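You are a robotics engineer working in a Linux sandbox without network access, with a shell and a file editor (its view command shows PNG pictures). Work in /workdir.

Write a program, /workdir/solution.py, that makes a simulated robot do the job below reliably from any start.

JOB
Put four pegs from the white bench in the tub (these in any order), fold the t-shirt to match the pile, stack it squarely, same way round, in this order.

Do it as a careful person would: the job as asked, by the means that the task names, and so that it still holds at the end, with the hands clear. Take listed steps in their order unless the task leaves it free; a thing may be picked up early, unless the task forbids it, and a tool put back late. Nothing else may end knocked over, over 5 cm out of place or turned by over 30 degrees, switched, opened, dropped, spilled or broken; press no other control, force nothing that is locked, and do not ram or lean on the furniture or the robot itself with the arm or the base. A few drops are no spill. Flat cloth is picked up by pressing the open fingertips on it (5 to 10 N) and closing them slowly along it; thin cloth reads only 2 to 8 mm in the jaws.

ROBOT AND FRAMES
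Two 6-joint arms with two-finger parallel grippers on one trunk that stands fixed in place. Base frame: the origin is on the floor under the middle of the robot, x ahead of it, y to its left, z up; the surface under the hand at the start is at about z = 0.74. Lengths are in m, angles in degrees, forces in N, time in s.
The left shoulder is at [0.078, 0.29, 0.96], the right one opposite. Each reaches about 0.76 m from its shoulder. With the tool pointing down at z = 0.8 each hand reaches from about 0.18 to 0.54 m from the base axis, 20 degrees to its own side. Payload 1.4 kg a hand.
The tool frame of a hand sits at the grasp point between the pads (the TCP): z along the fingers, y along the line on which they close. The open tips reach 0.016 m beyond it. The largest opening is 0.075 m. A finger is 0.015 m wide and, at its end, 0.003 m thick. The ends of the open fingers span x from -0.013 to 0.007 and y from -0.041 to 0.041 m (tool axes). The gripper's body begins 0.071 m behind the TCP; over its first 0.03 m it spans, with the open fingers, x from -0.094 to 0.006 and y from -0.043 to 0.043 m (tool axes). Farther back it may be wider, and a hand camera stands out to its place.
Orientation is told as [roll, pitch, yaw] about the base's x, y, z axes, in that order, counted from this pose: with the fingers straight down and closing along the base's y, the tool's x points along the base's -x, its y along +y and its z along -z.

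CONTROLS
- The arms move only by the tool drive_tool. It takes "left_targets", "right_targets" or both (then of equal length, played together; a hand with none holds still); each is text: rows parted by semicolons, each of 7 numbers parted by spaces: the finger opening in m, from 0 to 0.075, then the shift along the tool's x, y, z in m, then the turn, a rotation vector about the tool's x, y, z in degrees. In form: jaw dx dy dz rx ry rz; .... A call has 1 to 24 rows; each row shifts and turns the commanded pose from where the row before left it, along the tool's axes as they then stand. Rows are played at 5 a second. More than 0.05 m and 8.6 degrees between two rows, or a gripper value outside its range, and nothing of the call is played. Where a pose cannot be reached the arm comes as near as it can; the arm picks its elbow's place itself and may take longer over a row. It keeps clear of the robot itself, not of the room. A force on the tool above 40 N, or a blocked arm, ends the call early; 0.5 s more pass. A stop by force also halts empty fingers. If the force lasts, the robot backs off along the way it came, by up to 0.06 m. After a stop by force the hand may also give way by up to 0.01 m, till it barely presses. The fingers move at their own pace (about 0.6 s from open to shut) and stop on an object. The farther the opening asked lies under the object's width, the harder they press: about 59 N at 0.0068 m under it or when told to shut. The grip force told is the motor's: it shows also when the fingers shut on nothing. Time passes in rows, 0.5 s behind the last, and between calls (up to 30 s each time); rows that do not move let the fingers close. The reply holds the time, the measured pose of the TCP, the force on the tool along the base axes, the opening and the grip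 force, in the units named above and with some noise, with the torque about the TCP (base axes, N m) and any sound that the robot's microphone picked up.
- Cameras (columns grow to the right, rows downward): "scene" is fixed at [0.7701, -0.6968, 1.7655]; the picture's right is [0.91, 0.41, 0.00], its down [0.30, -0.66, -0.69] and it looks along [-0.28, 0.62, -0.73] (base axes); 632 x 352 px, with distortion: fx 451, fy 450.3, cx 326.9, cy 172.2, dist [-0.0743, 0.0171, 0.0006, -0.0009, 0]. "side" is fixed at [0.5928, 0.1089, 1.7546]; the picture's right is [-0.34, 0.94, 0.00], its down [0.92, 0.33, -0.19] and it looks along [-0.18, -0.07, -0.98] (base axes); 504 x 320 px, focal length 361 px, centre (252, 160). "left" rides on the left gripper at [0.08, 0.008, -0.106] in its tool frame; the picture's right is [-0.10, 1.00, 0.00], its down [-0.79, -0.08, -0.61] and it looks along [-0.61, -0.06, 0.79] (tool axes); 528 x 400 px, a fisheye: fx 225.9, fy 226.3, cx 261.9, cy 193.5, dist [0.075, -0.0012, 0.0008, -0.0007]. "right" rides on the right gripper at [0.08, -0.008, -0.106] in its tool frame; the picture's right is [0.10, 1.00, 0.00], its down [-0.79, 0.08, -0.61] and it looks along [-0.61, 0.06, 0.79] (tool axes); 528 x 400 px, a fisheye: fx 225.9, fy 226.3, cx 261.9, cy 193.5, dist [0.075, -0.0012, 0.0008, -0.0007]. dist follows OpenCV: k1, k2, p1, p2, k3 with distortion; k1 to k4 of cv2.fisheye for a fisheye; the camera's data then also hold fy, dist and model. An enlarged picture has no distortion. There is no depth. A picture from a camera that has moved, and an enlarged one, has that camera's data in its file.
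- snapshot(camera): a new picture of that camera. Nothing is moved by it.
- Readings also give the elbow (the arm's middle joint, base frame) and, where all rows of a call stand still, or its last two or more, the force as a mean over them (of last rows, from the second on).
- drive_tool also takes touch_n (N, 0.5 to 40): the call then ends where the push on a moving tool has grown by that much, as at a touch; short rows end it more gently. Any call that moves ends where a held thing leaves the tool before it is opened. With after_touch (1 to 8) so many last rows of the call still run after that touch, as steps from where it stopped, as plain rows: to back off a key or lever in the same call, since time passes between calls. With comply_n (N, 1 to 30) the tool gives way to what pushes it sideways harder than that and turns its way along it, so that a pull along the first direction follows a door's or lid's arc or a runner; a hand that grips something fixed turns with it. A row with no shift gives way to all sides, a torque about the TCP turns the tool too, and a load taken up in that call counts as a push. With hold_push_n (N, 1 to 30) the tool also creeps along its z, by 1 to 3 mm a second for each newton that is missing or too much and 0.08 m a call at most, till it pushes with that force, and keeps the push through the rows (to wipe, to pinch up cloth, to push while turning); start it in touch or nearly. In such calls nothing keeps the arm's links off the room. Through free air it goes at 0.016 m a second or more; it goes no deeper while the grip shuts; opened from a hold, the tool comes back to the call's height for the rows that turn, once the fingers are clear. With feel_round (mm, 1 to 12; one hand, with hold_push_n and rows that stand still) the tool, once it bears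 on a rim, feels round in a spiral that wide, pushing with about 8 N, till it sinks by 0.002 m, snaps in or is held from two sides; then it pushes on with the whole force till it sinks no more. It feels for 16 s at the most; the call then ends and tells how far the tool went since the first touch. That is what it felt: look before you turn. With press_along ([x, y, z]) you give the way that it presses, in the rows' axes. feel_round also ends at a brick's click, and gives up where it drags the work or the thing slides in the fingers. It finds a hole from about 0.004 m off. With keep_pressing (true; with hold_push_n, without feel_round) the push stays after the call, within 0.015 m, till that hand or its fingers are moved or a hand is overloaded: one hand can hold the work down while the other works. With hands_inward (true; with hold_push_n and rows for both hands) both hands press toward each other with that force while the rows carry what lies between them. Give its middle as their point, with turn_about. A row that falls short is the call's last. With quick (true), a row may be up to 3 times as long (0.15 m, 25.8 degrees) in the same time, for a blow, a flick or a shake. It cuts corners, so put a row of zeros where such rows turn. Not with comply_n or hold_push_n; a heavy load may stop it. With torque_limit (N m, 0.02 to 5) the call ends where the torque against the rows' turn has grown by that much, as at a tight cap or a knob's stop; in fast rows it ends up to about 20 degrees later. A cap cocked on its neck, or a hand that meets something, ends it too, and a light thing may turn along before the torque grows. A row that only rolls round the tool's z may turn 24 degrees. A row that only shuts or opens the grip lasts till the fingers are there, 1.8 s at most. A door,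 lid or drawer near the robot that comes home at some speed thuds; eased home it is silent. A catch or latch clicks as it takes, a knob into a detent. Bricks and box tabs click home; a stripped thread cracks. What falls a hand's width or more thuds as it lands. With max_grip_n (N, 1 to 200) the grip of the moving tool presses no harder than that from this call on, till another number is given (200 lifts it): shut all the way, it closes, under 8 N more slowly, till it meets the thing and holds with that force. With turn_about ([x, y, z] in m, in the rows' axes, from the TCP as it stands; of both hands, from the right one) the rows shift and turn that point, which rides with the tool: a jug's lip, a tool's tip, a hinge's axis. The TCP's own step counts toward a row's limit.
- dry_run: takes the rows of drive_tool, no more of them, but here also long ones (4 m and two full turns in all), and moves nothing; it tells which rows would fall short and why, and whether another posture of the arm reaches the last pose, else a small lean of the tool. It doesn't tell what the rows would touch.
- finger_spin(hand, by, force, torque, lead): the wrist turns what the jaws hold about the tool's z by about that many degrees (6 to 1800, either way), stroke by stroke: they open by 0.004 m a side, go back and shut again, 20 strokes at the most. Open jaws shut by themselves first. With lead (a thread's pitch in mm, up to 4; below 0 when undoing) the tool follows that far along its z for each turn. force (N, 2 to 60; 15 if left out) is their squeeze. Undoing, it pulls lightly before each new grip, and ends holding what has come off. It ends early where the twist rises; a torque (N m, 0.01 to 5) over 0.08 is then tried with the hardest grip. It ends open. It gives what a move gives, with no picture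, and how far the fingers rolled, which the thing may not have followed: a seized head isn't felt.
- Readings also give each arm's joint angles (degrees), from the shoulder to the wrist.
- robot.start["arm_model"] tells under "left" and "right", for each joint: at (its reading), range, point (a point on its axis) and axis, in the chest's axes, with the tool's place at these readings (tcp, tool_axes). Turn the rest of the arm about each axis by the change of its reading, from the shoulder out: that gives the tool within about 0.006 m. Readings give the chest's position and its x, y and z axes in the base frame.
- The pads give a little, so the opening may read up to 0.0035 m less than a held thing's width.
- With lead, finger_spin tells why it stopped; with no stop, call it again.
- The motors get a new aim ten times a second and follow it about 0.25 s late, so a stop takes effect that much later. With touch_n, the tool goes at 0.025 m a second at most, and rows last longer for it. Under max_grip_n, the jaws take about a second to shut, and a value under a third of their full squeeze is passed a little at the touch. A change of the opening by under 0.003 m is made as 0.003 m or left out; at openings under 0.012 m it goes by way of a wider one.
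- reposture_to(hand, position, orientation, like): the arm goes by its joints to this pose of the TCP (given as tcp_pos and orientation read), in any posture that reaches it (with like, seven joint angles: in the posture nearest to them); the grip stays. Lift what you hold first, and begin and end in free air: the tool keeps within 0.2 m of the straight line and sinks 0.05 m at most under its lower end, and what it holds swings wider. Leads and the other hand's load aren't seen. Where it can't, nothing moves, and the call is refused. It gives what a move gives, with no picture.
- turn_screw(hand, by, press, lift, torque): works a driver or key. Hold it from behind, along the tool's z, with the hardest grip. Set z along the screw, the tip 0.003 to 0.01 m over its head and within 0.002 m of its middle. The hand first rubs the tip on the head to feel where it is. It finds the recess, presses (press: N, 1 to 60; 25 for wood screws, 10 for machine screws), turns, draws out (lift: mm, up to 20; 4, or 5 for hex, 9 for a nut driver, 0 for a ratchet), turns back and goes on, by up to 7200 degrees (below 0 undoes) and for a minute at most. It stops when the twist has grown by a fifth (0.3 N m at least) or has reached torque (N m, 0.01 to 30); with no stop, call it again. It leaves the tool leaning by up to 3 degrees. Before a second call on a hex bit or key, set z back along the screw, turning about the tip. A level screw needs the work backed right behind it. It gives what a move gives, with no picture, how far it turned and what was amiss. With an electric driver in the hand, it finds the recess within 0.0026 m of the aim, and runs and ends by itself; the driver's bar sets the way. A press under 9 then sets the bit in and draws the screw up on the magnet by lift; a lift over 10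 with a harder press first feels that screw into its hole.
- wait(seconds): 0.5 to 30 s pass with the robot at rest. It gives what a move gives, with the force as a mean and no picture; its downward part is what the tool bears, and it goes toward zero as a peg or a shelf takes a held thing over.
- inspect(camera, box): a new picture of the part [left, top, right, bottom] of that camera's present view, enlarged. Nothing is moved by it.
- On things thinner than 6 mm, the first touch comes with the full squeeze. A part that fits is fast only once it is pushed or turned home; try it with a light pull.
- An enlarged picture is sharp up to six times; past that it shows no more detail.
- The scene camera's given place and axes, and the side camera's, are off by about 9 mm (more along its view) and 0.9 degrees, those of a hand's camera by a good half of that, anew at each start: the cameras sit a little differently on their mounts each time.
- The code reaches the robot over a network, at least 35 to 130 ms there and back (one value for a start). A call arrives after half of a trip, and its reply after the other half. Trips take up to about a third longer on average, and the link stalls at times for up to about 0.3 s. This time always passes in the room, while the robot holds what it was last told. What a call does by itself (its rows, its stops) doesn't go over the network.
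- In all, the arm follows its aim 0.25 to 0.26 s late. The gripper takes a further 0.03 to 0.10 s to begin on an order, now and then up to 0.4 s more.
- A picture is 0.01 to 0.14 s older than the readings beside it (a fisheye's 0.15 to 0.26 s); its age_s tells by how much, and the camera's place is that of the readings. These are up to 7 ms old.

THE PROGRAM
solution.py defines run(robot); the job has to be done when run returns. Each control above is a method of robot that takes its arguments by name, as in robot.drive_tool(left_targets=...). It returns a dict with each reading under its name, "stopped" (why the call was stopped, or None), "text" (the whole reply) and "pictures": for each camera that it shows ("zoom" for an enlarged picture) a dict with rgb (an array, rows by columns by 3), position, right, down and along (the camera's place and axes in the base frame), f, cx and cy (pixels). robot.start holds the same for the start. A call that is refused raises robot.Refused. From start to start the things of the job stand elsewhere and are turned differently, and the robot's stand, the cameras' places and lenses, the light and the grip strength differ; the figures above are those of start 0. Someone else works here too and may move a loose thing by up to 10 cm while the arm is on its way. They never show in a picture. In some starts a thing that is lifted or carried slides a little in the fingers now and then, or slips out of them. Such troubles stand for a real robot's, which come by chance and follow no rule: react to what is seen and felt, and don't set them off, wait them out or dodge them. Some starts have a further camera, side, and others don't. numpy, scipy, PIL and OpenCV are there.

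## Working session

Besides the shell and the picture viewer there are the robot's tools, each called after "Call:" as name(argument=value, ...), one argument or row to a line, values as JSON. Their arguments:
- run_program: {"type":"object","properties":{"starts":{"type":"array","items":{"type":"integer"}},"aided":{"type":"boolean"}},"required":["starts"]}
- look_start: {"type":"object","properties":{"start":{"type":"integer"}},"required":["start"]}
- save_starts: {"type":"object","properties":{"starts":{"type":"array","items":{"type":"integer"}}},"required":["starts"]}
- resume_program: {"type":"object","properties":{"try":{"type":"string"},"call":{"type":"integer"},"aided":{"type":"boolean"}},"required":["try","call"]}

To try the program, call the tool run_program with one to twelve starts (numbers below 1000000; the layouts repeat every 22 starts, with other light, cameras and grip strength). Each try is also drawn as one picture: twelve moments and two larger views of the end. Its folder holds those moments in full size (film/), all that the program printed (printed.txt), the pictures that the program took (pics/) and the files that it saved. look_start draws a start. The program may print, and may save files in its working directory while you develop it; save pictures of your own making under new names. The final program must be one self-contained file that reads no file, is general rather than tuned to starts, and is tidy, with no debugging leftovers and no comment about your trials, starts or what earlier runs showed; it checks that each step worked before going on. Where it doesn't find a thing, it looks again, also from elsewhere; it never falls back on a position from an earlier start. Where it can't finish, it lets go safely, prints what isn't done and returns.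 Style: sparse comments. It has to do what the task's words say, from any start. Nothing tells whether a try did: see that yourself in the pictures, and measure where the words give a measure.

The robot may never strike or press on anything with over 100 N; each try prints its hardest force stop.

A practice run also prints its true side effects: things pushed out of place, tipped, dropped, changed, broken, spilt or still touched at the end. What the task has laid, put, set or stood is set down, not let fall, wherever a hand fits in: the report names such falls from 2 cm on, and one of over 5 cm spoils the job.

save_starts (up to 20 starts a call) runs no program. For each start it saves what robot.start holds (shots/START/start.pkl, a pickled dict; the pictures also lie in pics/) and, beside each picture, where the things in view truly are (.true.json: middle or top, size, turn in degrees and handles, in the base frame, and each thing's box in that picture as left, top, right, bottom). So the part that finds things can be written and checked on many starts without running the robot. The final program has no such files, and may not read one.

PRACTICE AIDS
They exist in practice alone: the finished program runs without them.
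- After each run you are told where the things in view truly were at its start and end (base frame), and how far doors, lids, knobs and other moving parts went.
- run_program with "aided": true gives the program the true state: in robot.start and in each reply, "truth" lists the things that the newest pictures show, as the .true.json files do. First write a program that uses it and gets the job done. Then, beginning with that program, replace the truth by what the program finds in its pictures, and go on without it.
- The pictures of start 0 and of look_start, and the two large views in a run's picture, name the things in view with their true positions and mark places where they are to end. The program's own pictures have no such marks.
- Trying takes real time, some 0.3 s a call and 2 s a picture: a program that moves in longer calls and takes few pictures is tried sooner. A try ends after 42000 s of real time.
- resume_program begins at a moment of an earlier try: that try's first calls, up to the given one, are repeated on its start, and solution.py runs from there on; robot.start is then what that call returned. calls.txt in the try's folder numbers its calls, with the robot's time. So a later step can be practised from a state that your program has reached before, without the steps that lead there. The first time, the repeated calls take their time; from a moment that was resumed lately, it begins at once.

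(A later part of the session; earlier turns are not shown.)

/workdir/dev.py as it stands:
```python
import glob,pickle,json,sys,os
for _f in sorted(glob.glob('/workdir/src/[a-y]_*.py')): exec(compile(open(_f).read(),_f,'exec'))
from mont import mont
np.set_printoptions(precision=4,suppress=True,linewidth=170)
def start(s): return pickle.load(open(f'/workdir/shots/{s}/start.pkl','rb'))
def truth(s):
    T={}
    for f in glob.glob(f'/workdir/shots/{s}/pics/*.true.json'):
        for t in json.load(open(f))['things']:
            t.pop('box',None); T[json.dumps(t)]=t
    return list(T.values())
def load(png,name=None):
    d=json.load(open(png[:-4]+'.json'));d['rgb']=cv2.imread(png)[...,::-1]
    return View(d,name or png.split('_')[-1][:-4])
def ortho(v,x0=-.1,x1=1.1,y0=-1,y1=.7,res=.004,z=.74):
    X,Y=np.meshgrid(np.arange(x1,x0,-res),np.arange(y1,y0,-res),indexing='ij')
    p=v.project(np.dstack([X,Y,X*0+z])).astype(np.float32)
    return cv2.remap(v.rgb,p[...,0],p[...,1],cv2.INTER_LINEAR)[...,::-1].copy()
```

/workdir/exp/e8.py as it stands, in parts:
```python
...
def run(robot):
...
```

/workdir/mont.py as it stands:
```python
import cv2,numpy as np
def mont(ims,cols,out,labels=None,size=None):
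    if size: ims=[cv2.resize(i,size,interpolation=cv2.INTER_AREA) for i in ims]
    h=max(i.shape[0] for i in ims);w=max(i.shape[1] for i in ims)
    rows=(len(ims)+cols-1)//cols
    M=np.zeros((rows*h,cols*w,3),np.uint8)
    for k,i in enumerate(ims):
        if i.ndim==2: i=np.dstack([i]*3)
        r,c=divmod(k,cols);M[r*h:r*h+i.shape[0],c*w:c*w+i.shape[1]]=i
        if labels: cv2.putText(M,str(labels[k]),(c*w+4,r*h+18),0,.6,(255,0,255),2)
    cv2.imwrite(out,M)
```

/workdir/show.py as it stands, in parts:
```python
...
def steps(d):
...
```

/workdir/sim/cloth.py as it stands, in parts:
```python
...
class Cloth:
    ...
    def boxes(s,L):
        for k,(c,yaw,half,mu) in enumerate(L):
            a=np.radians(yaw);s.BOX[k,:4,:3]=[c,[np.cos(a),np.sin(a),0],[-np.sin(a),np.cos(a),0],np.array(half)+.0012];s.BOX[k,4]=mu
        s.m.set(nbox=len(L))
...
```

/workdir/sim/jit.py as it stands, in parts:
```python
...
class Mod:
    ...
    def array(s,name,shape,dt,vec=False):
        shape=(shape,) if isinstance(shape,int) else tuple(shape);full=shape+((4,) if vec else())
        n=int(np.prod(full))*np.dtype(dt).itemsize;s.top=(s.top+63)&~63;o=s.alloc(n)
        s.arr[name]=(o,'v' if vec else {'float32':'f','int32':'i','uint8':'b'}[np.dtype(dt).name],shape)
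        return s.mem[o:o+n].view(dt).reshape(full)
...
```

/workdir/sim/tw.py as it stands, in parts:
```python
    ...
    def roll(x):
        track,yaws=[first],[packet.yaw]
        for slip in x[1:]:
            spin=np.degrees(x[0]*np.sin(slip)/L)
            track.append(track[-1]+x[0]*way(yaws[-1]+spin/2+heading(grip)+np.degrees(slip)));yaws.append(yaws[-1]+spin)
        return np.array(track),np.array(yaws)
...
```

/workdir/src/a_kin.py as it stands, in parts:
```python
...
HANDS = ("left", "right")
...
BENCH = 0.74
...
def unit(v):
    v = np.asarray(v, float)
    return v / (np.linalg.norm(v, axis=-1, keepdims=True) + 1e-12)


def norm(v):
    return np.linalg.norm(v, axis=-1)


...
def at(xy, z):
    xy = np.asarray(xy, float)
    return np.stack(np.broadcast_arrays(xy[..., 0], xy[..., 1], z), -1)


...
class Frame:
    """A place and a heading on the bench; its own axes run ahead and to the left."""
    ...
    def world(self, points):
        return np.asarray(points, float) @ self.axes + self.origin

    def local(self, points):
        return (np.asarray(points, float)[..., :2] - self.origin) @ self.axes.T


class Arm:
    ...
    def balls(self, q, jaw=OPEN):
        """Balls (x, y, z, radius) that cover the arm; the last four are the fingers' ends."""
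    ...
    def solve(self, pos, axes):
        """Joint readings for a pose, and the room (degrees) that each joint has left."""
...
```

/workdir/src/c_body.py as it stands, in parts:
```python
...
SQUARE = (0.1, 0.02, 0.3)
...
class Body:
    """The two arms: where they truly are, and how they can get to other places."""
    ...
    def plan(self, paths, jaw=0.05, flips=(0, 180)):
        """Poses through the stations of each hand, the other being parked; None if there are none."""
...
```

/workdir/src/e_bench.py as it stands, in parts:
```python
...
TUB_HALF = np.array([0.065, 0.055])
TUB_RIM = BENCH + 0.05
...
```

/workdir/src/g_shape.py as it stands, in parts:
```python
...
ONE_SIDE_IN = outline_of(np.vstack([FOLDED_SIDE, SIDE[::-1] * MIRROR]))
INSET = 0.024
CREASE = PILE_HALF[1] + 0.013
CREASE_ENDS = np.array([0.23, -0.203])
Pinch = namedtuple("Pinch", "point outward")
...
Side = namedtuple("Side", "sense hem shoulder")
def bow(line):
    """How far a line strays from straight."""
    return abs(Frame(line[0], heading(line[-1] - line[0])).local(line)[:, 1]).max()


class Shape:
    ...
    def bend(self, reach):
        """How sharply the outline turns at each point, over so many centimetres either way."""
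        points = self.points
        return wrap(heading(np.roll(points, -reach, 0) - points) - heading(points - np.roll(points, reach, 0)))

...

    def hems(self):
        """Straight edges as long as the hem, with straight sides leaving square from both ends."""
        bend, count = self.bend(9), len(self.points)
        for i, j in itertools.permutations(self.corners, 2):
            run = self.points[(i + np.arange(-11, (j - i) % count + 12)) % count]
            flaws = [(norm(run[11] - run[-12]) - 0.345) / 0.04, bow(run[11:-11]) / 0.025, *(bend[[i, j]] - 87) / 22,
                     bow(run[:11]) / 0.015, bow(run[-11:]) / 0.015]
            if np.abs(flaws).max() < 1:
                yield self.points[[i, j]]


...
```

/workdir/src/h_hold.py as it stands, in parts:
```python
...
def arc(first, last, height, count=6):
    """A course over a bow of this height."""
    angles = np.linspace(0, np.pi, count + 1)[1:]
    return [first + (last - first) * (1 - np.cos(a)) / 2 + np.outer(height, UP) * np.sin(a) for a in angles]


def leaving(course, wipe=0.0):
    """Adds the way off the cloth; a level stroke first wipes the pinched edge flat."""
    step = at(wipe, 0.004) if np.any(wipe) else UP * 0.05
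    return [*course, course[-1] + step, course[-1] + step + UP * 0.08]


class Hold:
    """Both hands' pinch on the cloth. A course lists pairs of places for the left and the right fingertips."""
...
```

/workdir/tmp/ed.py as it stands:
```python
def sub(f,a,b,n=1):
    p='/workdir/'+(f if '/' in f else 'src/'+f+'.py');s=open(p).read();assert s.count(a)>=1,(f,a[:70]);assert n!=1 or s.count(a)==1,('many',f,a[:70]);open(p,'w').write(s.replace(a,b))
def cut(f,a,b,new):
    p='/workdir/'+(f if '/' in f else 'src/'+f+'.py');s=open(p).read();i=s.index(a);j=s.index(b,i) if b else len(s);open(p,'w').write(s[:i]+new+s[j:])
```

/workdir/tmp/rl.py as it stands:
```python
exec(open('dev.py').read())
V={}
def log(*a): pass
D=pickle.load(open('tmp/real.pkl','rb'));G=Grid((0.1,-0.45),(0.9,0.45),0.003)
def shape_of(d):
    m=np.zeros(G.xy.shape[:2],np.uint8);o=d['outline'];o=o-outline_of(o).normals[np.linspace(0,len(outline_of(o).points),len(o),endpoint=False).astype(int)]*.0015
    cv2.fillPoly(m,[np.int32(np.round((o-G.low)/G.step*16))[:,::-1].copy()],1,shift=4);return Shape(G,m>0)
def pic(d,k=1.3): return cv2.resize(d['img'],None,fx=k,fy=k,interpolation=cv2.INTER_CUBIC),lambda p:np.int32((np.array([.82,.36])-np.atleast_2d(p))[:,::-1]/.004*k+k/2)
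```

View /workdir/v/a.png

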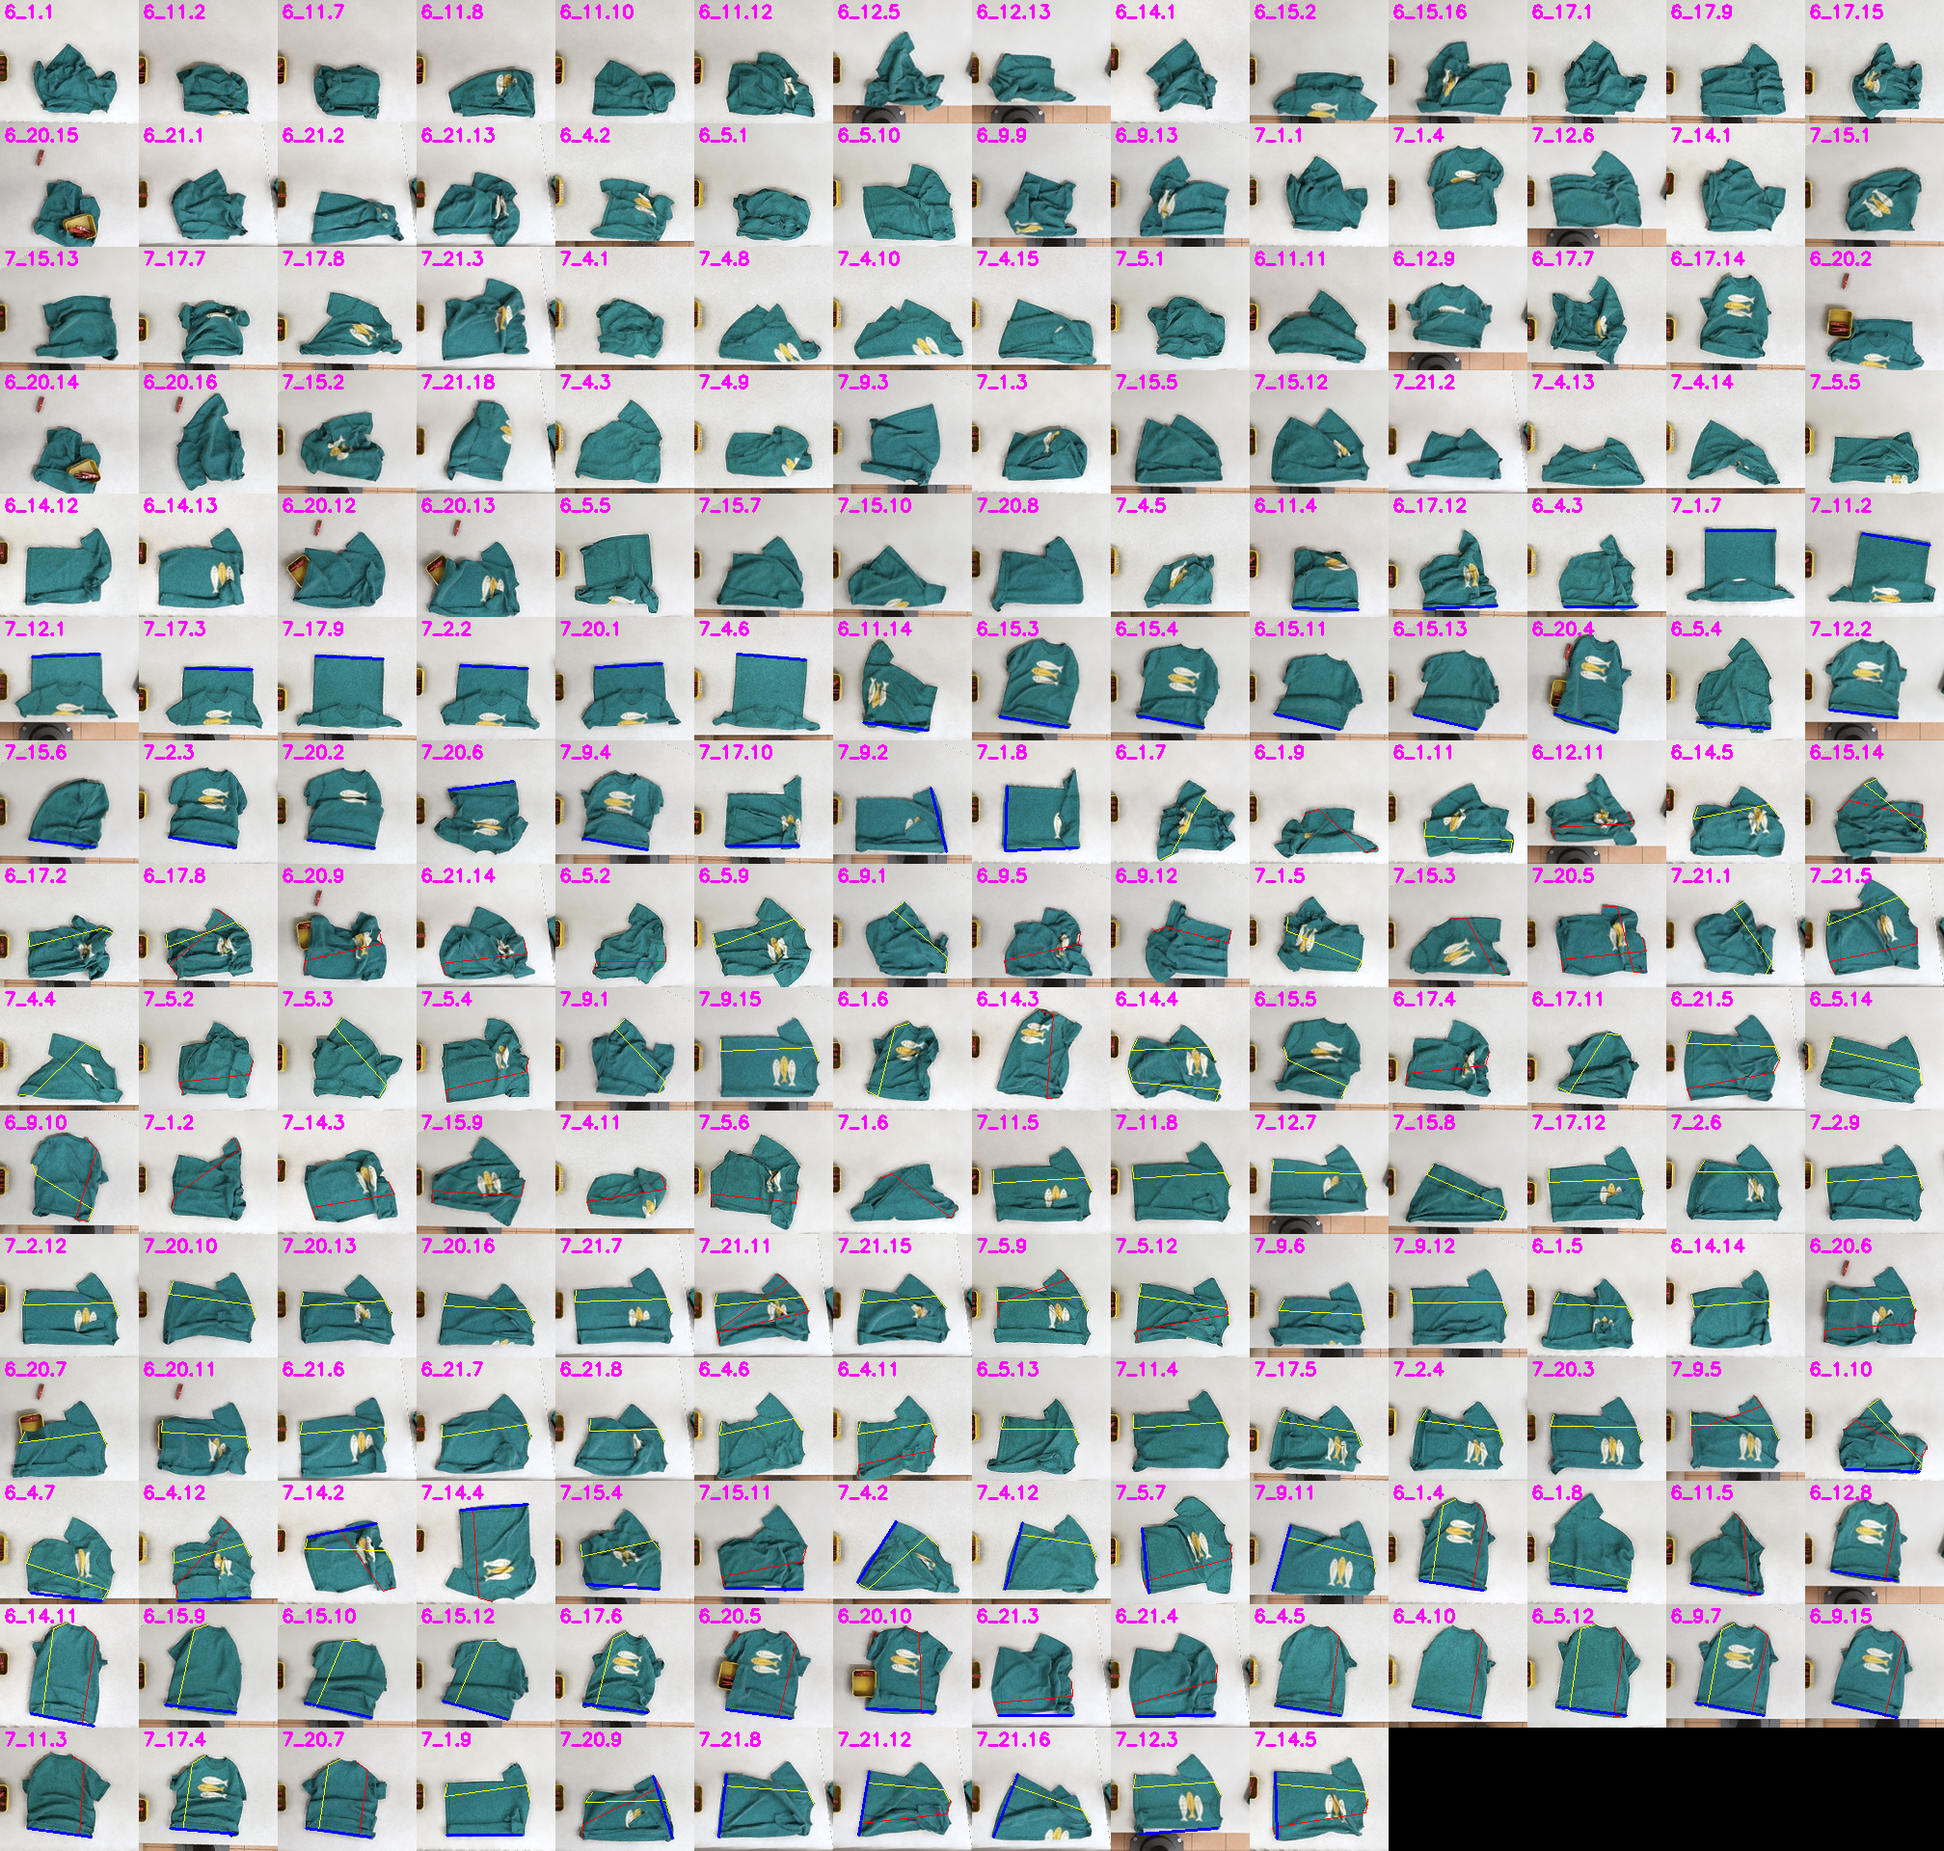

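```bash
cd /workdir; export OPENBLAS_NUM_THREADS=1; cat > tmp/v8.py <<'E'
exec(open('tmp/rl.py').read())
np.set_printoptions(precision=3,suppress=True,linewidth=220)
def feats(self):
    bends, count = np.array([self.bend(3), self.bend(6)]), len(self.points)
    for corner, sense in itertools.product(self.corners if count > 110 else (), (-1, 1)):
        order = (corner + sense * np.arange(count)) % count
        run, (sharp, wide) = self.points[order], bends[:, order]
        armpit = 17 + wide[17:32].argmin();tip = armpit + 6 + wide[armpit + 6:armpit + 19].argmax()
        notch = sharp[tip + 17:tip + 28] - sharp[tip + 21:tip + 32];neck = tip + 17 + notch.argmax();d=lambda a,b:norm(run[a]-run[b])*100
        if run[0][0]>self.points[:,0].min()+.09 and wide[0]>50 and wide[armpit]<-15 and wide[tip]>45:
            yield sense,[wide[0],bow(run[1:armpit-3])*100,wide[armpit],wide[tip],bow(run[tip:neck])*100,notch.max(),sharp[neck],d(0,neck),d(0,armpit),d(armpit,tip),d(tip,neck),d(armpit,neck),bow(run[-14:])*100,self.area*100,wide[tip+5:neck-3].min()]
T=[];F=[]
for d in D:
    for s,f in feats(shape_of(d)): (T if s<0 and d['kind'] in('over','under','side') and f[7]>40 and f[11]>18 else F).append((d['name'],s,np.array(f)))
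X=np.array([t[2] for t in T]);print(len(T),len(F));print(np.percentile(X,[0,3,16,50,84,97,100],axis=0).round(1))
m=np.median(X,0);sd=(np.percentile(X,95,axis=0)-np.percentile(X,5,axis=0))/3.3
print(sorted(round(float(norm((t[2]-m)/sd)),1) for t in T)[-25:])
for t in sorted(F,key=lambda t:norm((t[2]-m)/sd))[:36]: print(t[0],t[1],round(float(norm((t[2]-m)/sd)),1),t[2].round(1))
E
python3 - < tmp/v8.py
```

```text
78 361
[[ 55.5   0.1 -91.2  55.    0.7   5.8   3.4  40.1  16.    5.6  18.5  19.8   0.    7.9 -38.8]
 [ 63.5   0.2 -85.3  68.6   0.9   9.1   4.5  40.5  17.1   7.4  20.4  20.8   0.1   8.4  -9.3]
 [ 72.3   0.3 -76.   74.9   1.2  35.8  29.   41.7  20.2  10.8  22.8  22.6   0.2  10.4  -3.2]
 [ 80.    0.5 -67.2  79.    1.5  48.7  34.7  45.3  24.6  12.4  23.7  23.8   0.3  11.8   0.6]
 [ 84.4   1.  -47.9  82.9   2.   60.8  44.6  47.9  26.8  12.9  24.1  24.4   0.7  12.9   3.5]
 [ 89.4   2.5 -26.9  85.8   3.1  81.8  60.2  48.7  27.8  13.6  25.7  25.9   2.   13.4   6. ]
 [115.    3.7 -17.7  87.8   4.  149.   89.2  48.7  28.7  13.9  26.6  28.3   2.2  14.5  10.6]]
[4.0, 4.1, 4.1, 4.2, 4.2, 4.2, 4.4, 4.7, 4.9, 5.0, 5.0, 5.1, 5.3, 6.0, 6.1, 6.9, 7.2, 7.4, 7.4, 7.8, 7.8, 8.0, 9.2, 10.3, 14.3]
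16_5.9 -1 2.2 [ 86.3   0.5 -70.4  84.3   1.3  47.6  38.9  44.3  21.7  13.3  23.7  23.3   0.7  12.1   1. ]
16_5.14 -1 2.7 [ 80.7   0.3 -57.2  82.6   2.1  64.6  46.9  48.5  25.9  11.8  24.5  24.3   0.4  11.8   4.5]
16_21.5 -1 2.9 [ 74.5   0.4 -86.6  74.5   1.7  57.4  47.1  45.5  22.7  12.8  24.7  23.7   0.3  14.2   2.5]
17_9.15 -1 3.1 [ 81.4   0.4 -74.4  74.8   1.1  49.5  36.3  49.   27.8  12.6  22.9  23.2   0.2  14.4   2.8]
17_9.11 -1 3.3 [ 79.    0.6 -73.5  80.7   1.3  33.4  26.5  47.5  23.8  13.3  25.8  25.    0.3  14.3   0.6]
17_14.4 1 3.9 [ 79.1   0.3 -61.7  85.8   1.1  51.3  35.3  47.3  26.8  12.9  23.9  22.9   0.3  16.   -4.6]
16_15.14 1 4.0 [ 76.5   0.5 -82.2  74.2   1.7  59.9  39.4  40.7  16.8  12.5  23.7  24.3   1.1  11.8  -1.4]
17_15.9 1 4.1 [ 68.9   0.6 -49.   83.3   1.1  91.3  48.4  45.6  27.7  11.6  22.8  22.3   1.   11.3   1.1]
17_4.12 -1 4.2 [ 82.7   0.2 -76.8  80.3   2.   46.   29.3  39.9  16.6  10.3  24.7  23.7   0.2  12.6   1.6]
16_4.6 -1 4.4 [ 80.5   1.1 -62.9  79.6   1.3  42.8  37.1  39.2  15.9  14.2  23.8  24.1   0.5  11.6   0.7]
16_5.10 -1 4.8 [ 81.8   0.5 -62.   84.    3.8  72.1  37.6  42.4  20.6  10.8  23.6  22.1   0.5  12.1   2.2]
17_12.6 -1 4.9 [ 76.5   1.  -95.5  77.3   3.3  37.   13.9  42.9  20.5  13.2  26.   23.4   0.4  11.5   5.7]
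16_4.11 -1 5.2 [ 82.2   0.6 -67.2  85.7   2.3  62.9  41.9  37.6  16.6  13.3  23.6  22.    0.3  10.6   3.1]
16_14.4 -1 5.2 [ 64.2   0.9 -68.1  75.3   1.8  41.2  22.3  39.6  16.2  10.8  22.7  23.6   0.6  11.6   6.6]
16_5.13 -1 5.3 [ 78.    0.1 -81.3  88.6   1.7  47.8  39.7  38.3  18.9  11.8  23.6  20.6   0.2  10.5   4.9]
16_1.5 -1 5.3 [ 70.9   0.6 -91.6  82.9   1.7  43.   33.7  38.4  17.7  10.2  23.8  21.4   0.4  10.7   5.5]
17_21.5 -1 5.4 [ 67.8   0.5 -75.8  79.2   1.8  54.7  42.8  38.4  16.1  13.2  23.7  22.6   0.6  14.7   5.9]
16_14.5 -1 5.4 [ 64.5   0.6 -78.9  73.8   1.4  50.9  21.7  39.6  16.4  11.4  21.8  23.3   1.1  11.4   3.2]
16_1.10 1 5.8 [ 63.4   1.6 -41.4  83.3   0.4  39.9  38.5  40.8  21.1  13.2  21.9  22.2   0.9   9.8  -7.4]
17_2.6 -1 6.1 [ 55.    0.6 -87.   75.9   1.9  45.1  28.8  38.2  16.5  11.6  23.6  22.2   0.6  12.5   5.6]
16_17.9 -1 6.2 [ 65.5   0.8 -44.5  80.9   4.   20.3  23.8  40.3  19.5  11.6  25.4  24.2   0.6  10.4  -2.3]
16_4.12 -1 6.3 [ 53.9   1.5 -70.   84.5   1.7  56.4  34.2  37.4  17.   13.5  23.7  22.4   0.3  11.6  -2.2]
16_21.8 -1 6.4 [ 81.2   1.  -30.8  78.7   1.8  41.6  25.3  37.7  15.4   7.9  23.7  24.4   1.2  10.9   2.6]
16_21.4 -1 6.4 [ 74.7   0.3 -64.3  79.6   3.9  49.4  38.5  39.4  16.7   8.9  23.4  22.9   0.3  13.9   8.2]
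17_5.6 1 6.7 [ 68.6   0.7 -52.3  81.6   1.1  48.4  26.   42.8  27.8  11.5  19.7  19.1   0.2  13.   -7.3]
16_5.10 1 6.8 [ 84.    1.6 -16.2  81.8   2.1  42.3  36.8  40.   14.5  15.   25.2  26.1   1.4  12.1   3.2]
17_21.13 1 7.1 [ 78.5   0.4 -15.2  79.7   1.4  80.5  76.5  41.6  14.9  11.   25.4  27.6   0.4  10.5  -1.5]
17_20.9 -1 7.2 [ 57.2   0.3 -45.3  81.2   1.   16.7  11.1  39.2  18.7  13.7  20.   21.7   1.2  10.5   1.5]
17_1.2 1 7.4 [ 75.7   1.2 -19.2  73.8   1.2  15.4   1.   35.4  19.6   7.7  22.7  24.2   0.6  10.   -2.9]
17_21.5 1 7.4 [ 79.2   2.5 -72.2  69.1   1.6  11.1  11.   42.2  15.   13.7  21.6  27.6   0.5  14.7   4.8]
17_15.4 -1 7.4 [ 62.6   1.  -57.7  80.7   1.6  44.1  27.7  39.   18.4  10.3  26.   24.5   0.9  10.8 -19. ]
16_1.11 -1 7.5 [ 72.4   2.9 -51.   76.7   0.6  23.1   3.8  33.7  26.   12.6  24.   25.1   0.8  10.6  -5.8]
17_2.11 -1 7.5 [ 80.1   2.3 -16.2  77.8   0.6  11.5   5.8  36.7  27.1   9.7  22.6  25.8   1.4  12.2  -4.9]
16_14.14 -1 7.5 [ 82.3   1.  -63.3  83.7   2.8  24.9   1.6  38.7  24.6  11.   21.9  18.6   1.4  11.2  10.7]
17_2.4 1 7.5 [ 76.3   2.1 -37.6  83.3   1.7  28.4   0.7  39.2  13.8  15.8  20.6  25.4   0.6  11.3   0.2]
16_15.16 1 7.6 [ 74.3   0.6 -82.4  78.6   4.   27.   20.6  38.1  18.5  11.5  22.2  19.6   1.7  10.5   5.6]
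```

```bash
cd /workdir; grep -A14 "either \[3.6376" runs/017_start5/log.txt | cut -c1-220; grep -A7 -E "either \[(8.813|6.5427|9.7435)" runs/017_start9/log.txt | cut -c1-220; echo; cat runs/017_*/log.txt | grep "  >" | sed 's/^\[[^]]*\]//; s/[0-9.]\+/N/g' | sort | uniq -c | sort -rn | head -20;  cat runs/017_*/log.txt | grep "FAIL" | sed 's/^\[[^]]*\]//; s/[0-9.]\+/N/g' | sort | uniq -c | sort -rn | head; tail -3 runs/017_start9/calls.txt | cut -c1-300
```

```text
[267 418s 5914] either [3.6376, 5.2332]
[267 418s 5914] swing 0.0
[268 423s 5943]   > left hand out of reach, approached as far as the arm can: row 17 (row 17: the arm would meet the robot's body; short by 0.004 m and 0.0 degrees)
[268 423s 5943] FAIL a movement was stopped (out of reach)
[269 425s 5999]   > left hand out of reach, approached as far as the arm can: row 5 (row 5: the arm would meet the robot's body; short by 0.026 m and 0.0 degrees)
[269 425s 5999] swing 0.0
[276 429s 6039] seen [['tub', array([0.479, 0.371]), 0], ['pile', array([ 0.404, -0.606]), 19]] 0.8177
[276 429s 6039] END 16 loose False 
[191 286s 3830] either [8.813, 3.962]
[193 292s 3860]   > right hand out of reach, approached as far as the arm can: row 7 (row 7: the arm would meet the robot's body; short by 0.004 m and 1.0 degrees)
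[193 292s 3860] FAIL a movement was stopped (out of reach)
[194 299s 3981]   > right hand out of reach, approached as far as the arm can: row 5 (row 5: the arm would meet the robot's body; short by 0.026 m and 0.0 degrees)
[201 304s 4055] seen [['tub', array([0.484, 0.377]), 0], ['pile', array([ 0.491, -0.596]), 14]] 0.8505
[201 304s 4056] side -1 False True [[0.3458, -0.2175], [0.3002, 0.2264]] 0.4463
[201 304s 4056] side -1 False False [[0.482, -0.1762], [0.2403, -0.1612]] 0.2422
[201 304s 4056] side 1 False False [[0.436, -0.2237], [0.4651, 0.2263]] 0.451
--
[228 355s 5138] either [6.5427, 4.1386]
[229 358s 5146]   > the left wrist leant on something, up to 9 N
[229 358s 5146]   > stopped in row 12 (right hand): the force on the tool passed its limit at 62 N (the readings are from after the stop) (hand on the robot's body); the 
[229 358s 5146] FAIL a movement was stopped (stopped in row 12 (right hand): the force on the tool passed its limit at 62 N (the readings are from after the stop) (hand on the robot's body); the commanded pose is now the
[232 365s 5225]   > left hand out of reach, approached as far as the arm can: row 7 (row 7: joint 4 at its end (1 is at the shoulder); short by 0.005 m and 1.0 degrees)
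[238 367s 5235] seen [['tub', array([0.483, 0.374]), 0], ['pile', array([ 0.491, -0.596]), 14]] 0.8425
[238 367s 5235] side -1 False True [[0.3423, -0.2031], [0.3309, 0.244]] 0.4473
[238 367s 5235] side 1 False True [[0.3022, -0.1584], [0.5325, -0.1745]] 0.2309
--
[264 413s 6069] either [9.7435, 8.708]
[265 416s 6078]   > stopped in row 11 (right hand): the force on the tool passed its limit at 64 N (the readings are from after the stop) (hand on the robot's body); the 
[265 416s 6078] FAIL a movement was stopped (stopped in row 11 (right hand): the force on the tool passed its limit at 64 N (the readings are from after the stop) (hand on the robot's body); the commanded pose is now the
[268 423s 6096]   > left hand out of reach, approached as far as the arm can: row 7 (row 7: joint 4 at its end (1 is at the shoulder); short by 0.007 m and 1.0 degrees)
[274 424s 6106] seen [['tub', array([0.483, 0.374]), 0], ['pile', array([ 0.491, -0.598]), 14]] 0.8387
[274 424s 6106] END 18 loose False 

      6    > left hand out of reach, approached as far as the arm can: row N (row N: the arm would meet the robot's body; short by N m and N degrees)
      4    > right hand out of reach, approached as far as the arm can: row N (row N: the arm would meet the robot's body; short by N m and N degrees)
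      3    > left hand out of reach, approached as far as the arm can: row N (row N: joint N at its end (N is at the shoulder); short by N m and N degrees)
      2    > stopped in row N (right hand): the force on the tool passed its limit at N N (the readings are from after the stop) (hand on the robot's body); the 
      1    > the left wrist leant on something, up to N N
      1    > heard: thud, thud, thud
      1    > heard: thud, thud
      6  FAIL the pile cannot be reached
      5  FAIL a movement was stopped (out of reach)
      4  FAIL the fingers missed the cloth
      2  FAIL the tub has moved
      2  FAIL a movement was stopped (stopped in row N (right hand): the force on the tool passed its limit at N N (the readings are from after the stop) (hand on the robot's body); the commanded pose is now the measured one)
      1  FAIL Traceback (most recent call last):
272 424.7 s snapshot
273 424.8 s snapshot
274 424.9 s snapshot
```

```bash
cd /workdir; export OPENBLAS_NUM_THREADS=1; cat dev.py | cut -c1-200 | head -30; cat > tmp/hf.py <<'E'
exec(open('dev.py').read())
V={}
def log(*a): pass
np.set_printoptions(precision=3,suppress=True,linewidth=220)
class R: start=globals()['start'](9)
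b=Body(R);b.room.boxes['tub']=(Frame((.48,.38),0),TUB_HALF,BENCH,TUB_RIM)
for o,yaw in(((.404,.019),86),((.39,.016),90),((.391,.02),92),((.41,.02),90),((.43,.02),90),((.41,.02),96),((.43,.02),96)):
    f=Frame(o,yaw);g=np.array([[-.2,.082],[-.2,-.082]]);first=at(f.world(g),.745);last=at(f.world(g*[0,1.04]+[.2,0]),.772)
    P=[Pinch(p,yaw+180) for p in first[:,:2]];c=arc(first,last,[.125,.125]);c=np.array(leaving(c,.03*unit((c[-1]-c[0])[:,:2])))
    for order in(1,-1):
        h=Hold(b,P[::order],list(c[:,::order]),firm=SQUARE);print(o,yaw,order,h.plan and round(h.plan.cost,1))
        if not h.plan: continue
        for hand in HANDS:
            poses=h.approach.poses[hand]+h.plan.poses[hand];q=np.array([b.arm[hand].solve(*p)[0] for p in poses]);B=b.arm[hand].balls(q,.04)
            off=np.stack([abs(B[...,0])-.125,abs(B[...,1])-.38,np.maximum(.838-B[...,2],B[...,2]-.884)]);gap=norm(np.moveaxis(np.maximum(off,0),0,-1))-B[...,3];k,j=np.unravel_index(gap.argmin(),gap.shape)
            print('    ',hand,'gap %.3f station %d ball %d'%(gap.min(),k,j),B[k,j],'z',poses[k][1][:,2],'x',poses[k][1][:,0],'pinch z',poses[2][1][:,2])
E
python3 - < tmp/hf.py
```

```text
import glob,pickle,json,sys,os
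for _f in sorted(glob.glob('/workdir/src/[a-y]_*.py')): exec(compile(open(_f).read(),_f,'exec'))
from mont import mont
np.set_printoptions(precision=4,suppress=True,linewidth=170)
def start(s): return pickle.load(open(f'/workdir/shots/{s}/start.pkl','rb'))
def truth(s):
    T={}
    for f in glob.glob(f'/workdir/shots/{s}/pics/*.true.json'):
        for t in json.load(open(f))['things']:
            t.pop('box',None); T[json.dumps(t)]=t
    return list(T.values())
def load(png,name=None):
    d=json.load(open(png[:-4]+'.json'));d['rgb']=cv2.imread(png)[...,::-1]
    return View(d,name or png.split('_')[-1][:-4])
def ortho(v,x0=-.1,x1=1.1,y0=-1,y1=.7,res=.004,z=.74):
    X,Y=np.meshgrid(np.arange(x1,x0,-res),np.arange(y1,y0,-res),indexing='ij')
    p=v.project(np.dstack([X,Y,X*0+z])).astype(np.float32)
    return cv2.remap(v.rgb,p[...,0],p[...,1],cv2.INTER_LINEAR)[...,::-1].copy()
(0.404, 0.019) 86 1 6.2
     left gap 0.041 station 0 ball 14 [ 0.186 -0.086  0.889  0.02 ] z [ 0.433 -0.514 -0.741] x [-0.615  0.433 -0.66 ] pinch z [ 0.543 -0.416 -0.729]
     right gap 0.043 station 10 ball 0 [ 0.118 -0.238  0.975  0.048] z [ 0.477  0.607 -0.636] x [-0.862  0.182 -0.473] pinch z [-0.038  0.011 -0.999]
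(0.404, 0.019) 86 -1 3.6
     left gap 0.043 station 2 ball 0 [0.108 0.231 0.975 0.048] z [ 0.583 -0.308 -0.752] x [-0.674  0.334 -0.659] pinch z [ 0.583 -0.308 -0.752]
     right gap 0.043 station 0 ball 14 [ 0.187 -0.278  0.894  0.02 ] z [ 0.527  0.362 -0.769] x [-0.659 -0.398 -0.638] pinch z [ 0.559  0.347 -0.753]
(0.39, 0.016) 90 1 6.1
     left gap 0.040 station 0 ball 14 [ 0.185 -0.094  0.884  0.02 ] z [ 0.445 -0.533 -0.72 ] x [-0.602  0.417 -0.681] pinch z [ 0.552 -0.419 -0.721]
     right gap 0.045 station 10 ball 0 [ 0.115 -0.237  0.977  0.048] z [ 0.417  0.611 -0.673] x [-0.848 -0.005 -0.529] pinch z [ 0.014  0.008 -1.   ]
(0.39, 0.016) 90 -1 3.4
     left gap 0.043 station 2 ball 0 [0.108 0.231 0.975 0.048] z [ 0.604 -0.279 -0.746] x [-0.685  0.295 -0.665] pinch z [ 0.604 -0.279 -0.746]
     right gap 0.043 station 0 ball 14 [ 0.187 -0.286  0.897  0.02 ] z [ 0.522  0.346 -0.78 ] x [-0.666 -0.406 -0.626] pinch z [ 0.543  0.338 -0.769]
(0.391, 0.02) 92 1 5.6
     left gap 0.041 station 0 ball 14 [ 0.186 -0.107  0.892  0.02 ] z [ 0.467 -0.458 -0.756] x [-0.668  0.378 -0.641] pinch z [ 0.586 -0.363 -0.724]
     right gap 0.045 station 10 ball 0 [ 0.114 -0.235  0.977  0.048] z [ 0.41   0.617 -0.671] x [-0.827 -0.059 -0.56 ] pinch z [ 0.113  0.034 -0.993]
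(0.391, 0.02) 92 -1 3.5
     left gap 0.043 station 2 ball 0 [0.109 0.232 0.975 0.048] z [ 0.612 -0.267 -0.744] x [-0.69   0.278 -0.668] pinch z [ 0.612 -0.267 -0.744]
     right gap 0.043 station 0 ball 14 [ 0.186 -0.272  0.9    0.02 ] z [ 0.535  0.289 -0.794] x [-0.719 -0.338 -0.608] pinch z [ 0.57   0.28  -0.772]
(0.41, 0.02) 90 1 4.8
     left gap 0.041 station 0 ball 14 [ 0.186 -0.118  0.883  0.02 ] z [ 0.555 -0.421 -0.717] x [-0.674  0.277 -0.685] pinch z [ 0.626 -0.294 -0.722]
     right gap 0.043 station 10 ball 0 [ 0.116 -0.237  0.975  0.048] z [ 0.482  0.614 -0.625] x [-0.828  0.087 -0.554] pinch z [ 0.073  0.015 -0.997]
(0.41, 0.02) 90 -1 4.2
     left gap 0.042 station 2 ball 0 [0.111 0.233 0.974 0.048] z [ 0.601 -0.317 -0.734] x [-0.66   0.32  -0.679] pinch z [ 0.601 -0.317 -0.734]
     right gap 0.042 station 0 ball 14 [ 0.184 -0.247  0.903  0.02 ] z [ 0.561  0.206 -0.802] x [-0.778 -0.199 -0.596] pinch z [ 0.628  0.179 -0.757]
(0.43, 0.02) 90 1 5.0
     left gap 0.048 station 0 ball 14 [ 0.193 -0.148  0.868  0.02 ] z [ 0.69  -0.328 -0.646] x [-0.655  0.099 -0.749] pinch z [ 0.684 -0.172 -0.709]
     right gap 0.041 station 10 ball 0 [ 0.117 -0.238  0.973  0.048] z [ 0.52   0.629 -0.578] x [-0.813  0.157 -0.561] pinch z [ 0.152  0.023 -0.988]
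(0.43, 0.02) 90 -1 4.1
     left gap 0.040 station 2 ball 0 [0.113 0.234 0.972 0.048] z [ 0.618 -0.349 -0.705] x [-0.627  0.323 -0.709] pinch z [ 0.618 -0.349 -0.705]
     right gap 0.048 station 0 ball 14 [ 0.193 -0.223  0.884  0.02 ] z [ 0.678  0.099 -0.728] x [-0.722 -0.093 -0.685] pinch z [ 0.68   0.096 -0.727]
(0.41, 0.02) 96 1 2.5
     left gap 0.042 station 2 ball 0 [0.087 0.22  0.974 0.048] z [ 0.429 -0.009 -0.903] x [0.903 0.007 0.429] pinch z [ 0.429 -0.009 -0.903]
     right gap 0.044 station 10 ball 0 [ 0.114 -0.235  0.976  0.048] z [ 0.411  0.64  -0.649] x [-0.82  -0.051 -0.57 ] pinch z [ 0.451  0.065 -0.89 ]
(0.41, 0.02) 96 -1 3.7
     left gap 0.041 station 2 ball 0 [0.113 0.234 0.973 0.048] z [ 0.646 -0.29  -0.706] x [-0.655  0.265 -0.708] pinch z [ 0.646 -0.29  -0.706]
     right gap 0.047 station 10 ball 14 [0.192 0.187 0.885 0.02 ] z [ 0.137  0.353 -0.925] x [-0.984 -0.057 -0.168] pinch z [ 0.64   0.129 -0.758]
(0.43, 0.02) 96 1 3.1
     left gap 0.040 station 2 ball 0 [0.089 0.22  0.972 0.048] z [ 0.494 -0.008 -0.869] x [0.869 0.023 0.494] pinch z [ 0.494 -0.008 -0.869]
     right gap 0.042 station 10 ball 0 [ 0.116 -0.237  0.974  0.048] z [ 0.441  0.672 -0.595] x [-0.786 -0.031 -0.618] pinch z [ 0.461  0.067 -0.885]
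(0.43, 0.02) 96 -1 4.5
     left gap 0.039 station 2 ball 0 [0.116 0.236 0.971 0.048] z [ 0.62  -0.364 -0.695] x [-0.62   0.316 -0.718] pinch z [ 0.62  -0.364 -0.695]
     right gap 0.051 station 10 ball 0 [ 0.099 -0.228  0.983  0.048] z [ 0.22   0.336 -0.916] x [-0.969 -0.034 -0.245] pinch z [ 0.587  0.106 -0.803]
```

```bash
cd /workdir/tmp; export OPENBLAS_NUM_THREADS=1; python3 - <<'E'
from ed import *
cut('g_shape','            notch = sharp[tip + 17','    def hems(self)','''            steps = tip + np.arange(19, 28)
            neck = steps[np.argmax(sharp[steps] - sharp[steps + 4] / 2 - 4 * abs(steps - tip - 24))]
            traits = [*wide[[0, armpit, tip]], sharp[neck], bow(run[1:armpit - 3]), bow(run[tip:neck]),
                      *norm(run[[0, armpit, tip, armpit]] - run[[neck, tip, neck, neck]])]
            if norm((traits - SIDE_TRAITS[0]) / SIDE_TRAITS[1]) < 3.7:
                yield Side(sense, np.roll(run[::-1], 1, 0)[:40], run[neck:tip - 1:-1])

''')
sub('g_shape','''INSET = 0.024
''','''# Means and spreads: the bends at hem corner, armpit, sleeve tip and neck, two bows and four distances.
SIDE_TRAITS = np.array([[80, -65, 80, 38, 0.005, 0.015, 0.46, 0.12, 0.237, 0.237],
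                        [10, 22, 8, 16, 0.009, 0.008, 0.04, 0.02, 0.013, 0.014]])
INSET = 0.024
''')
E
cd ..; cat > tmp/v8.py <<'E'
exec(open('tmp/rl.py').read())
for d in sorted(D,key=lambda d:shape_of(d).area):
    s=shape_of(d)
    if not .26<d['span']<.38 or s.area<.095: continue
    f=Frame(s.cells.mean(0),-8*(d['kind']=='hem'));a,c=f.local(s.cells).T;a-=a.min();W=[c[abs(a-x)<.006] for x in(.04,.15,a.max()-.06)]
    print(d['name'],d['kind'],'span %.3f area %.3f depth %.3f'%(d['span'],s.area,a.max()),'w',np.round([np.ptp(w) for w in W],2),'off %.2f'%(W[2].mean()-W[0].mean()),d['next'])
E
python3 - < tmp/v8.py
```

```text
17_5.2 any span 0.338 area 0.095 depth 0.363 w [0.32 0.35 0.14] off -0.04 any
17_17.10 over span 0.351 area 0.095 depth 0.348 w [0.34 0.36 0.08] off -0.16 over
16_11.5 hem span 0.366 area 0.095 depth 0.388 w [0.35 0.34 0.12] off -0.00 any
17_1.1 any span 0.312 area 0.095 depth 0.360 w [0.31 0.38 0.14] off 0.03 hem
16_17.7 hem span 0.374 area 0.096 depth 0.410 w [0.3  0.34 0.11] off -0.03 any
16_9.1 any span 0.333 area 0.097 depth 0.357 w [0.33 0.38 0.14] off 0.05 any
16_1.6 hem span 0.294 area 0.097 depth 0.376 w [0.3  0.26 0.24] off -0.03 any
17_21.1 any span 0.319 area 0.099 depth 0.360 w [0.32 0.35 0.2 ] off 0.01 over
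17_1.2 hem span 0.310 area 0.100 depth 0.404 w [0.34 0.34 0.09] off -0.09 over
17_14.1 any span 0.320 area 0.100 depth 0.351 w [0.31 0.4  0.15] off 0.03 any
17_1.5 any span 0.345 area 0.102 depth 0.357 w [0.38 0.38 0.12] off 0.05 over
17_9.1 any span 0.331 area 0.103 depth 0.372 w [0.33 0.38 0.13] off 0.02 over
17_9.3 hem span 0.345 area 0.106 depth 0.394 w [0.34 0.34 0.19] off -0.07 hem
16_11.14 hem span 0.336 area 0.106 depth 0.421 w [0.32 0.35 0.11] off 0.12 end
16_17.6 hem span 0.356 area 0.107 depth 0.396 w [0.31 0.31 0.21] off -0.03 hem
17_15.4 any span 0.337 area 0.108 depth 0.390 w [0.36 0.38 0.12] off -0.02 over
17_5.3 any span 0.334 area 0.108 depth 0.384 w [0.35 0.41 0.14] off 0.02 any
16_17.14 hem span 0.352 area 0.109 depth 0.401 w [0.32 0.31 0.22] off 0.00 any
17_20.6 hem span 0.363 area 0.109 depth 0.362 w [0.34 0.37 0.3 ] off -0.03 hem
16_15.11 hem span 0.362 area 0.110 depth 0.354 w [0.35 0.37 0.31] off -0.02 hem
16_12.8 hem span 0.353 area 0.111 depth 0.381 w [0.33 0.32 0.25] off 0.00 hem
17_1.9 over span 0.362 area 0.111 depth 0.348 w [0.38 0.41 0.11] off -0.14 over
16_9.13 any span 0.372 area 0.111 depth 0.381 w [0.41 0.36 0.13] off 0.04 any
16_15.13 hem span 0.361 area 0.112 depth 0.371 w [0.34 0.36 0.3 ] off -0.02 any
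17_20.7 hem span 0.326 area 0.112 depth 0.364 w [0.33 0.32 0.25] off -0.01 under
17_17.4 hem span 0.336 area 0.112 depth 0.382 w [0.33 0.32 0.25] off -0.01 under
17_9.4 hem span 0.339 area 0.113 depth 0.362 w [0.32 0.32 0.31] off -0.03 under
17_1.8 under span 0.376 area 0.113 depth 0.390 w [0.38 0.37 0.06] off -0.15 over
16_15.12 hem span 0.361 area 0.113 depth 0.374 w [0.34 0.37 0.3 ] off -0.02 hem
17_12.2 hem span 0.341 area 0.115 depth 0.370 w [0.34 0.33 0.27] off 0.00 under
17_1.4 any span 0.283 area 0.115 depth 0.402 w [0.29 0.29 0.29] off 0.00 any
16_15.10 hem span 0.374 area 0.115 depth 0.374 w [0.33 0.36 0.31] off -0.01 hem
17_17.11 over span 0.353 area 0.117 depth 0.360 w [0.38 0.41 0.12] off -0.14 over
16_20.4 hem span 0.294 area 0.117 depth 0.460 w [0.3  0.29 0.22] off 0.01 hem
16_9.10 hem span 0.296 area 0.118 depth 0.416 w [0.28 0.31 0.28] off 0.01 any
17_2.3 hem span 0.334 area 0.118 depth 0.375 w [0.33 0.3  0.31] off 0.01 under
16_15.5 hem span 0.365 area 0.119 depth 0.378 w [0.33 0.35 0.32] off -0.02 any
17_20.2 hem span 0.338 area 0.119 depth 0.376 w [0.33 0.33 0.29] off 0.01 under
17_11.3 hem span 0.345 area 0.120 depth 0.383 w [0.33 0.32 0.28] off 0.01 under
16_14.3 hem span 0.352 area 0.121 depth 0.432 w [0.31 0.32 0.27] off -0.07 hem
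16_9.15 hem span 0.347 area 0.123 depth 0.424 w [0.33 0.33 0.25] off -0.02 end
16_1.4 hem span 0.358 area 0.124 depth 0.429 w [0.32 0.32 0.23] off -0.00 side
16_15.9 hem span 0.362 area 0.128 depth 0.427 w [0.34 0.34 0.24] off 0.01 hem
16_4.10 hem span 0.355 area 0.128 depth 0.430 w [0.34 0.33 0.24] off -0.02 side
16_4.5 hem span 0.351 area 0.129 depth 0.429 w [0.33 0.32 0.25] off 0.01 side
16_15.3 hem span 0.349 area 0.132 depth 0.419 w [0.34 0.34 0.29] off -0.01 hem
16_9.7 hem span 0.363 area 0.134 depth 0.431 w [0.34 0.33 0.26] off -0.02 side
16_5.12 hem span 0.363 area 0.139 depth 0.436 w [0.34 0.34 0.27] off 0.01 side
16_14.11 hem span 0.360 area 0.144 depth 0.479 w [0.33 0.33 0.25] off 0.01 side
```

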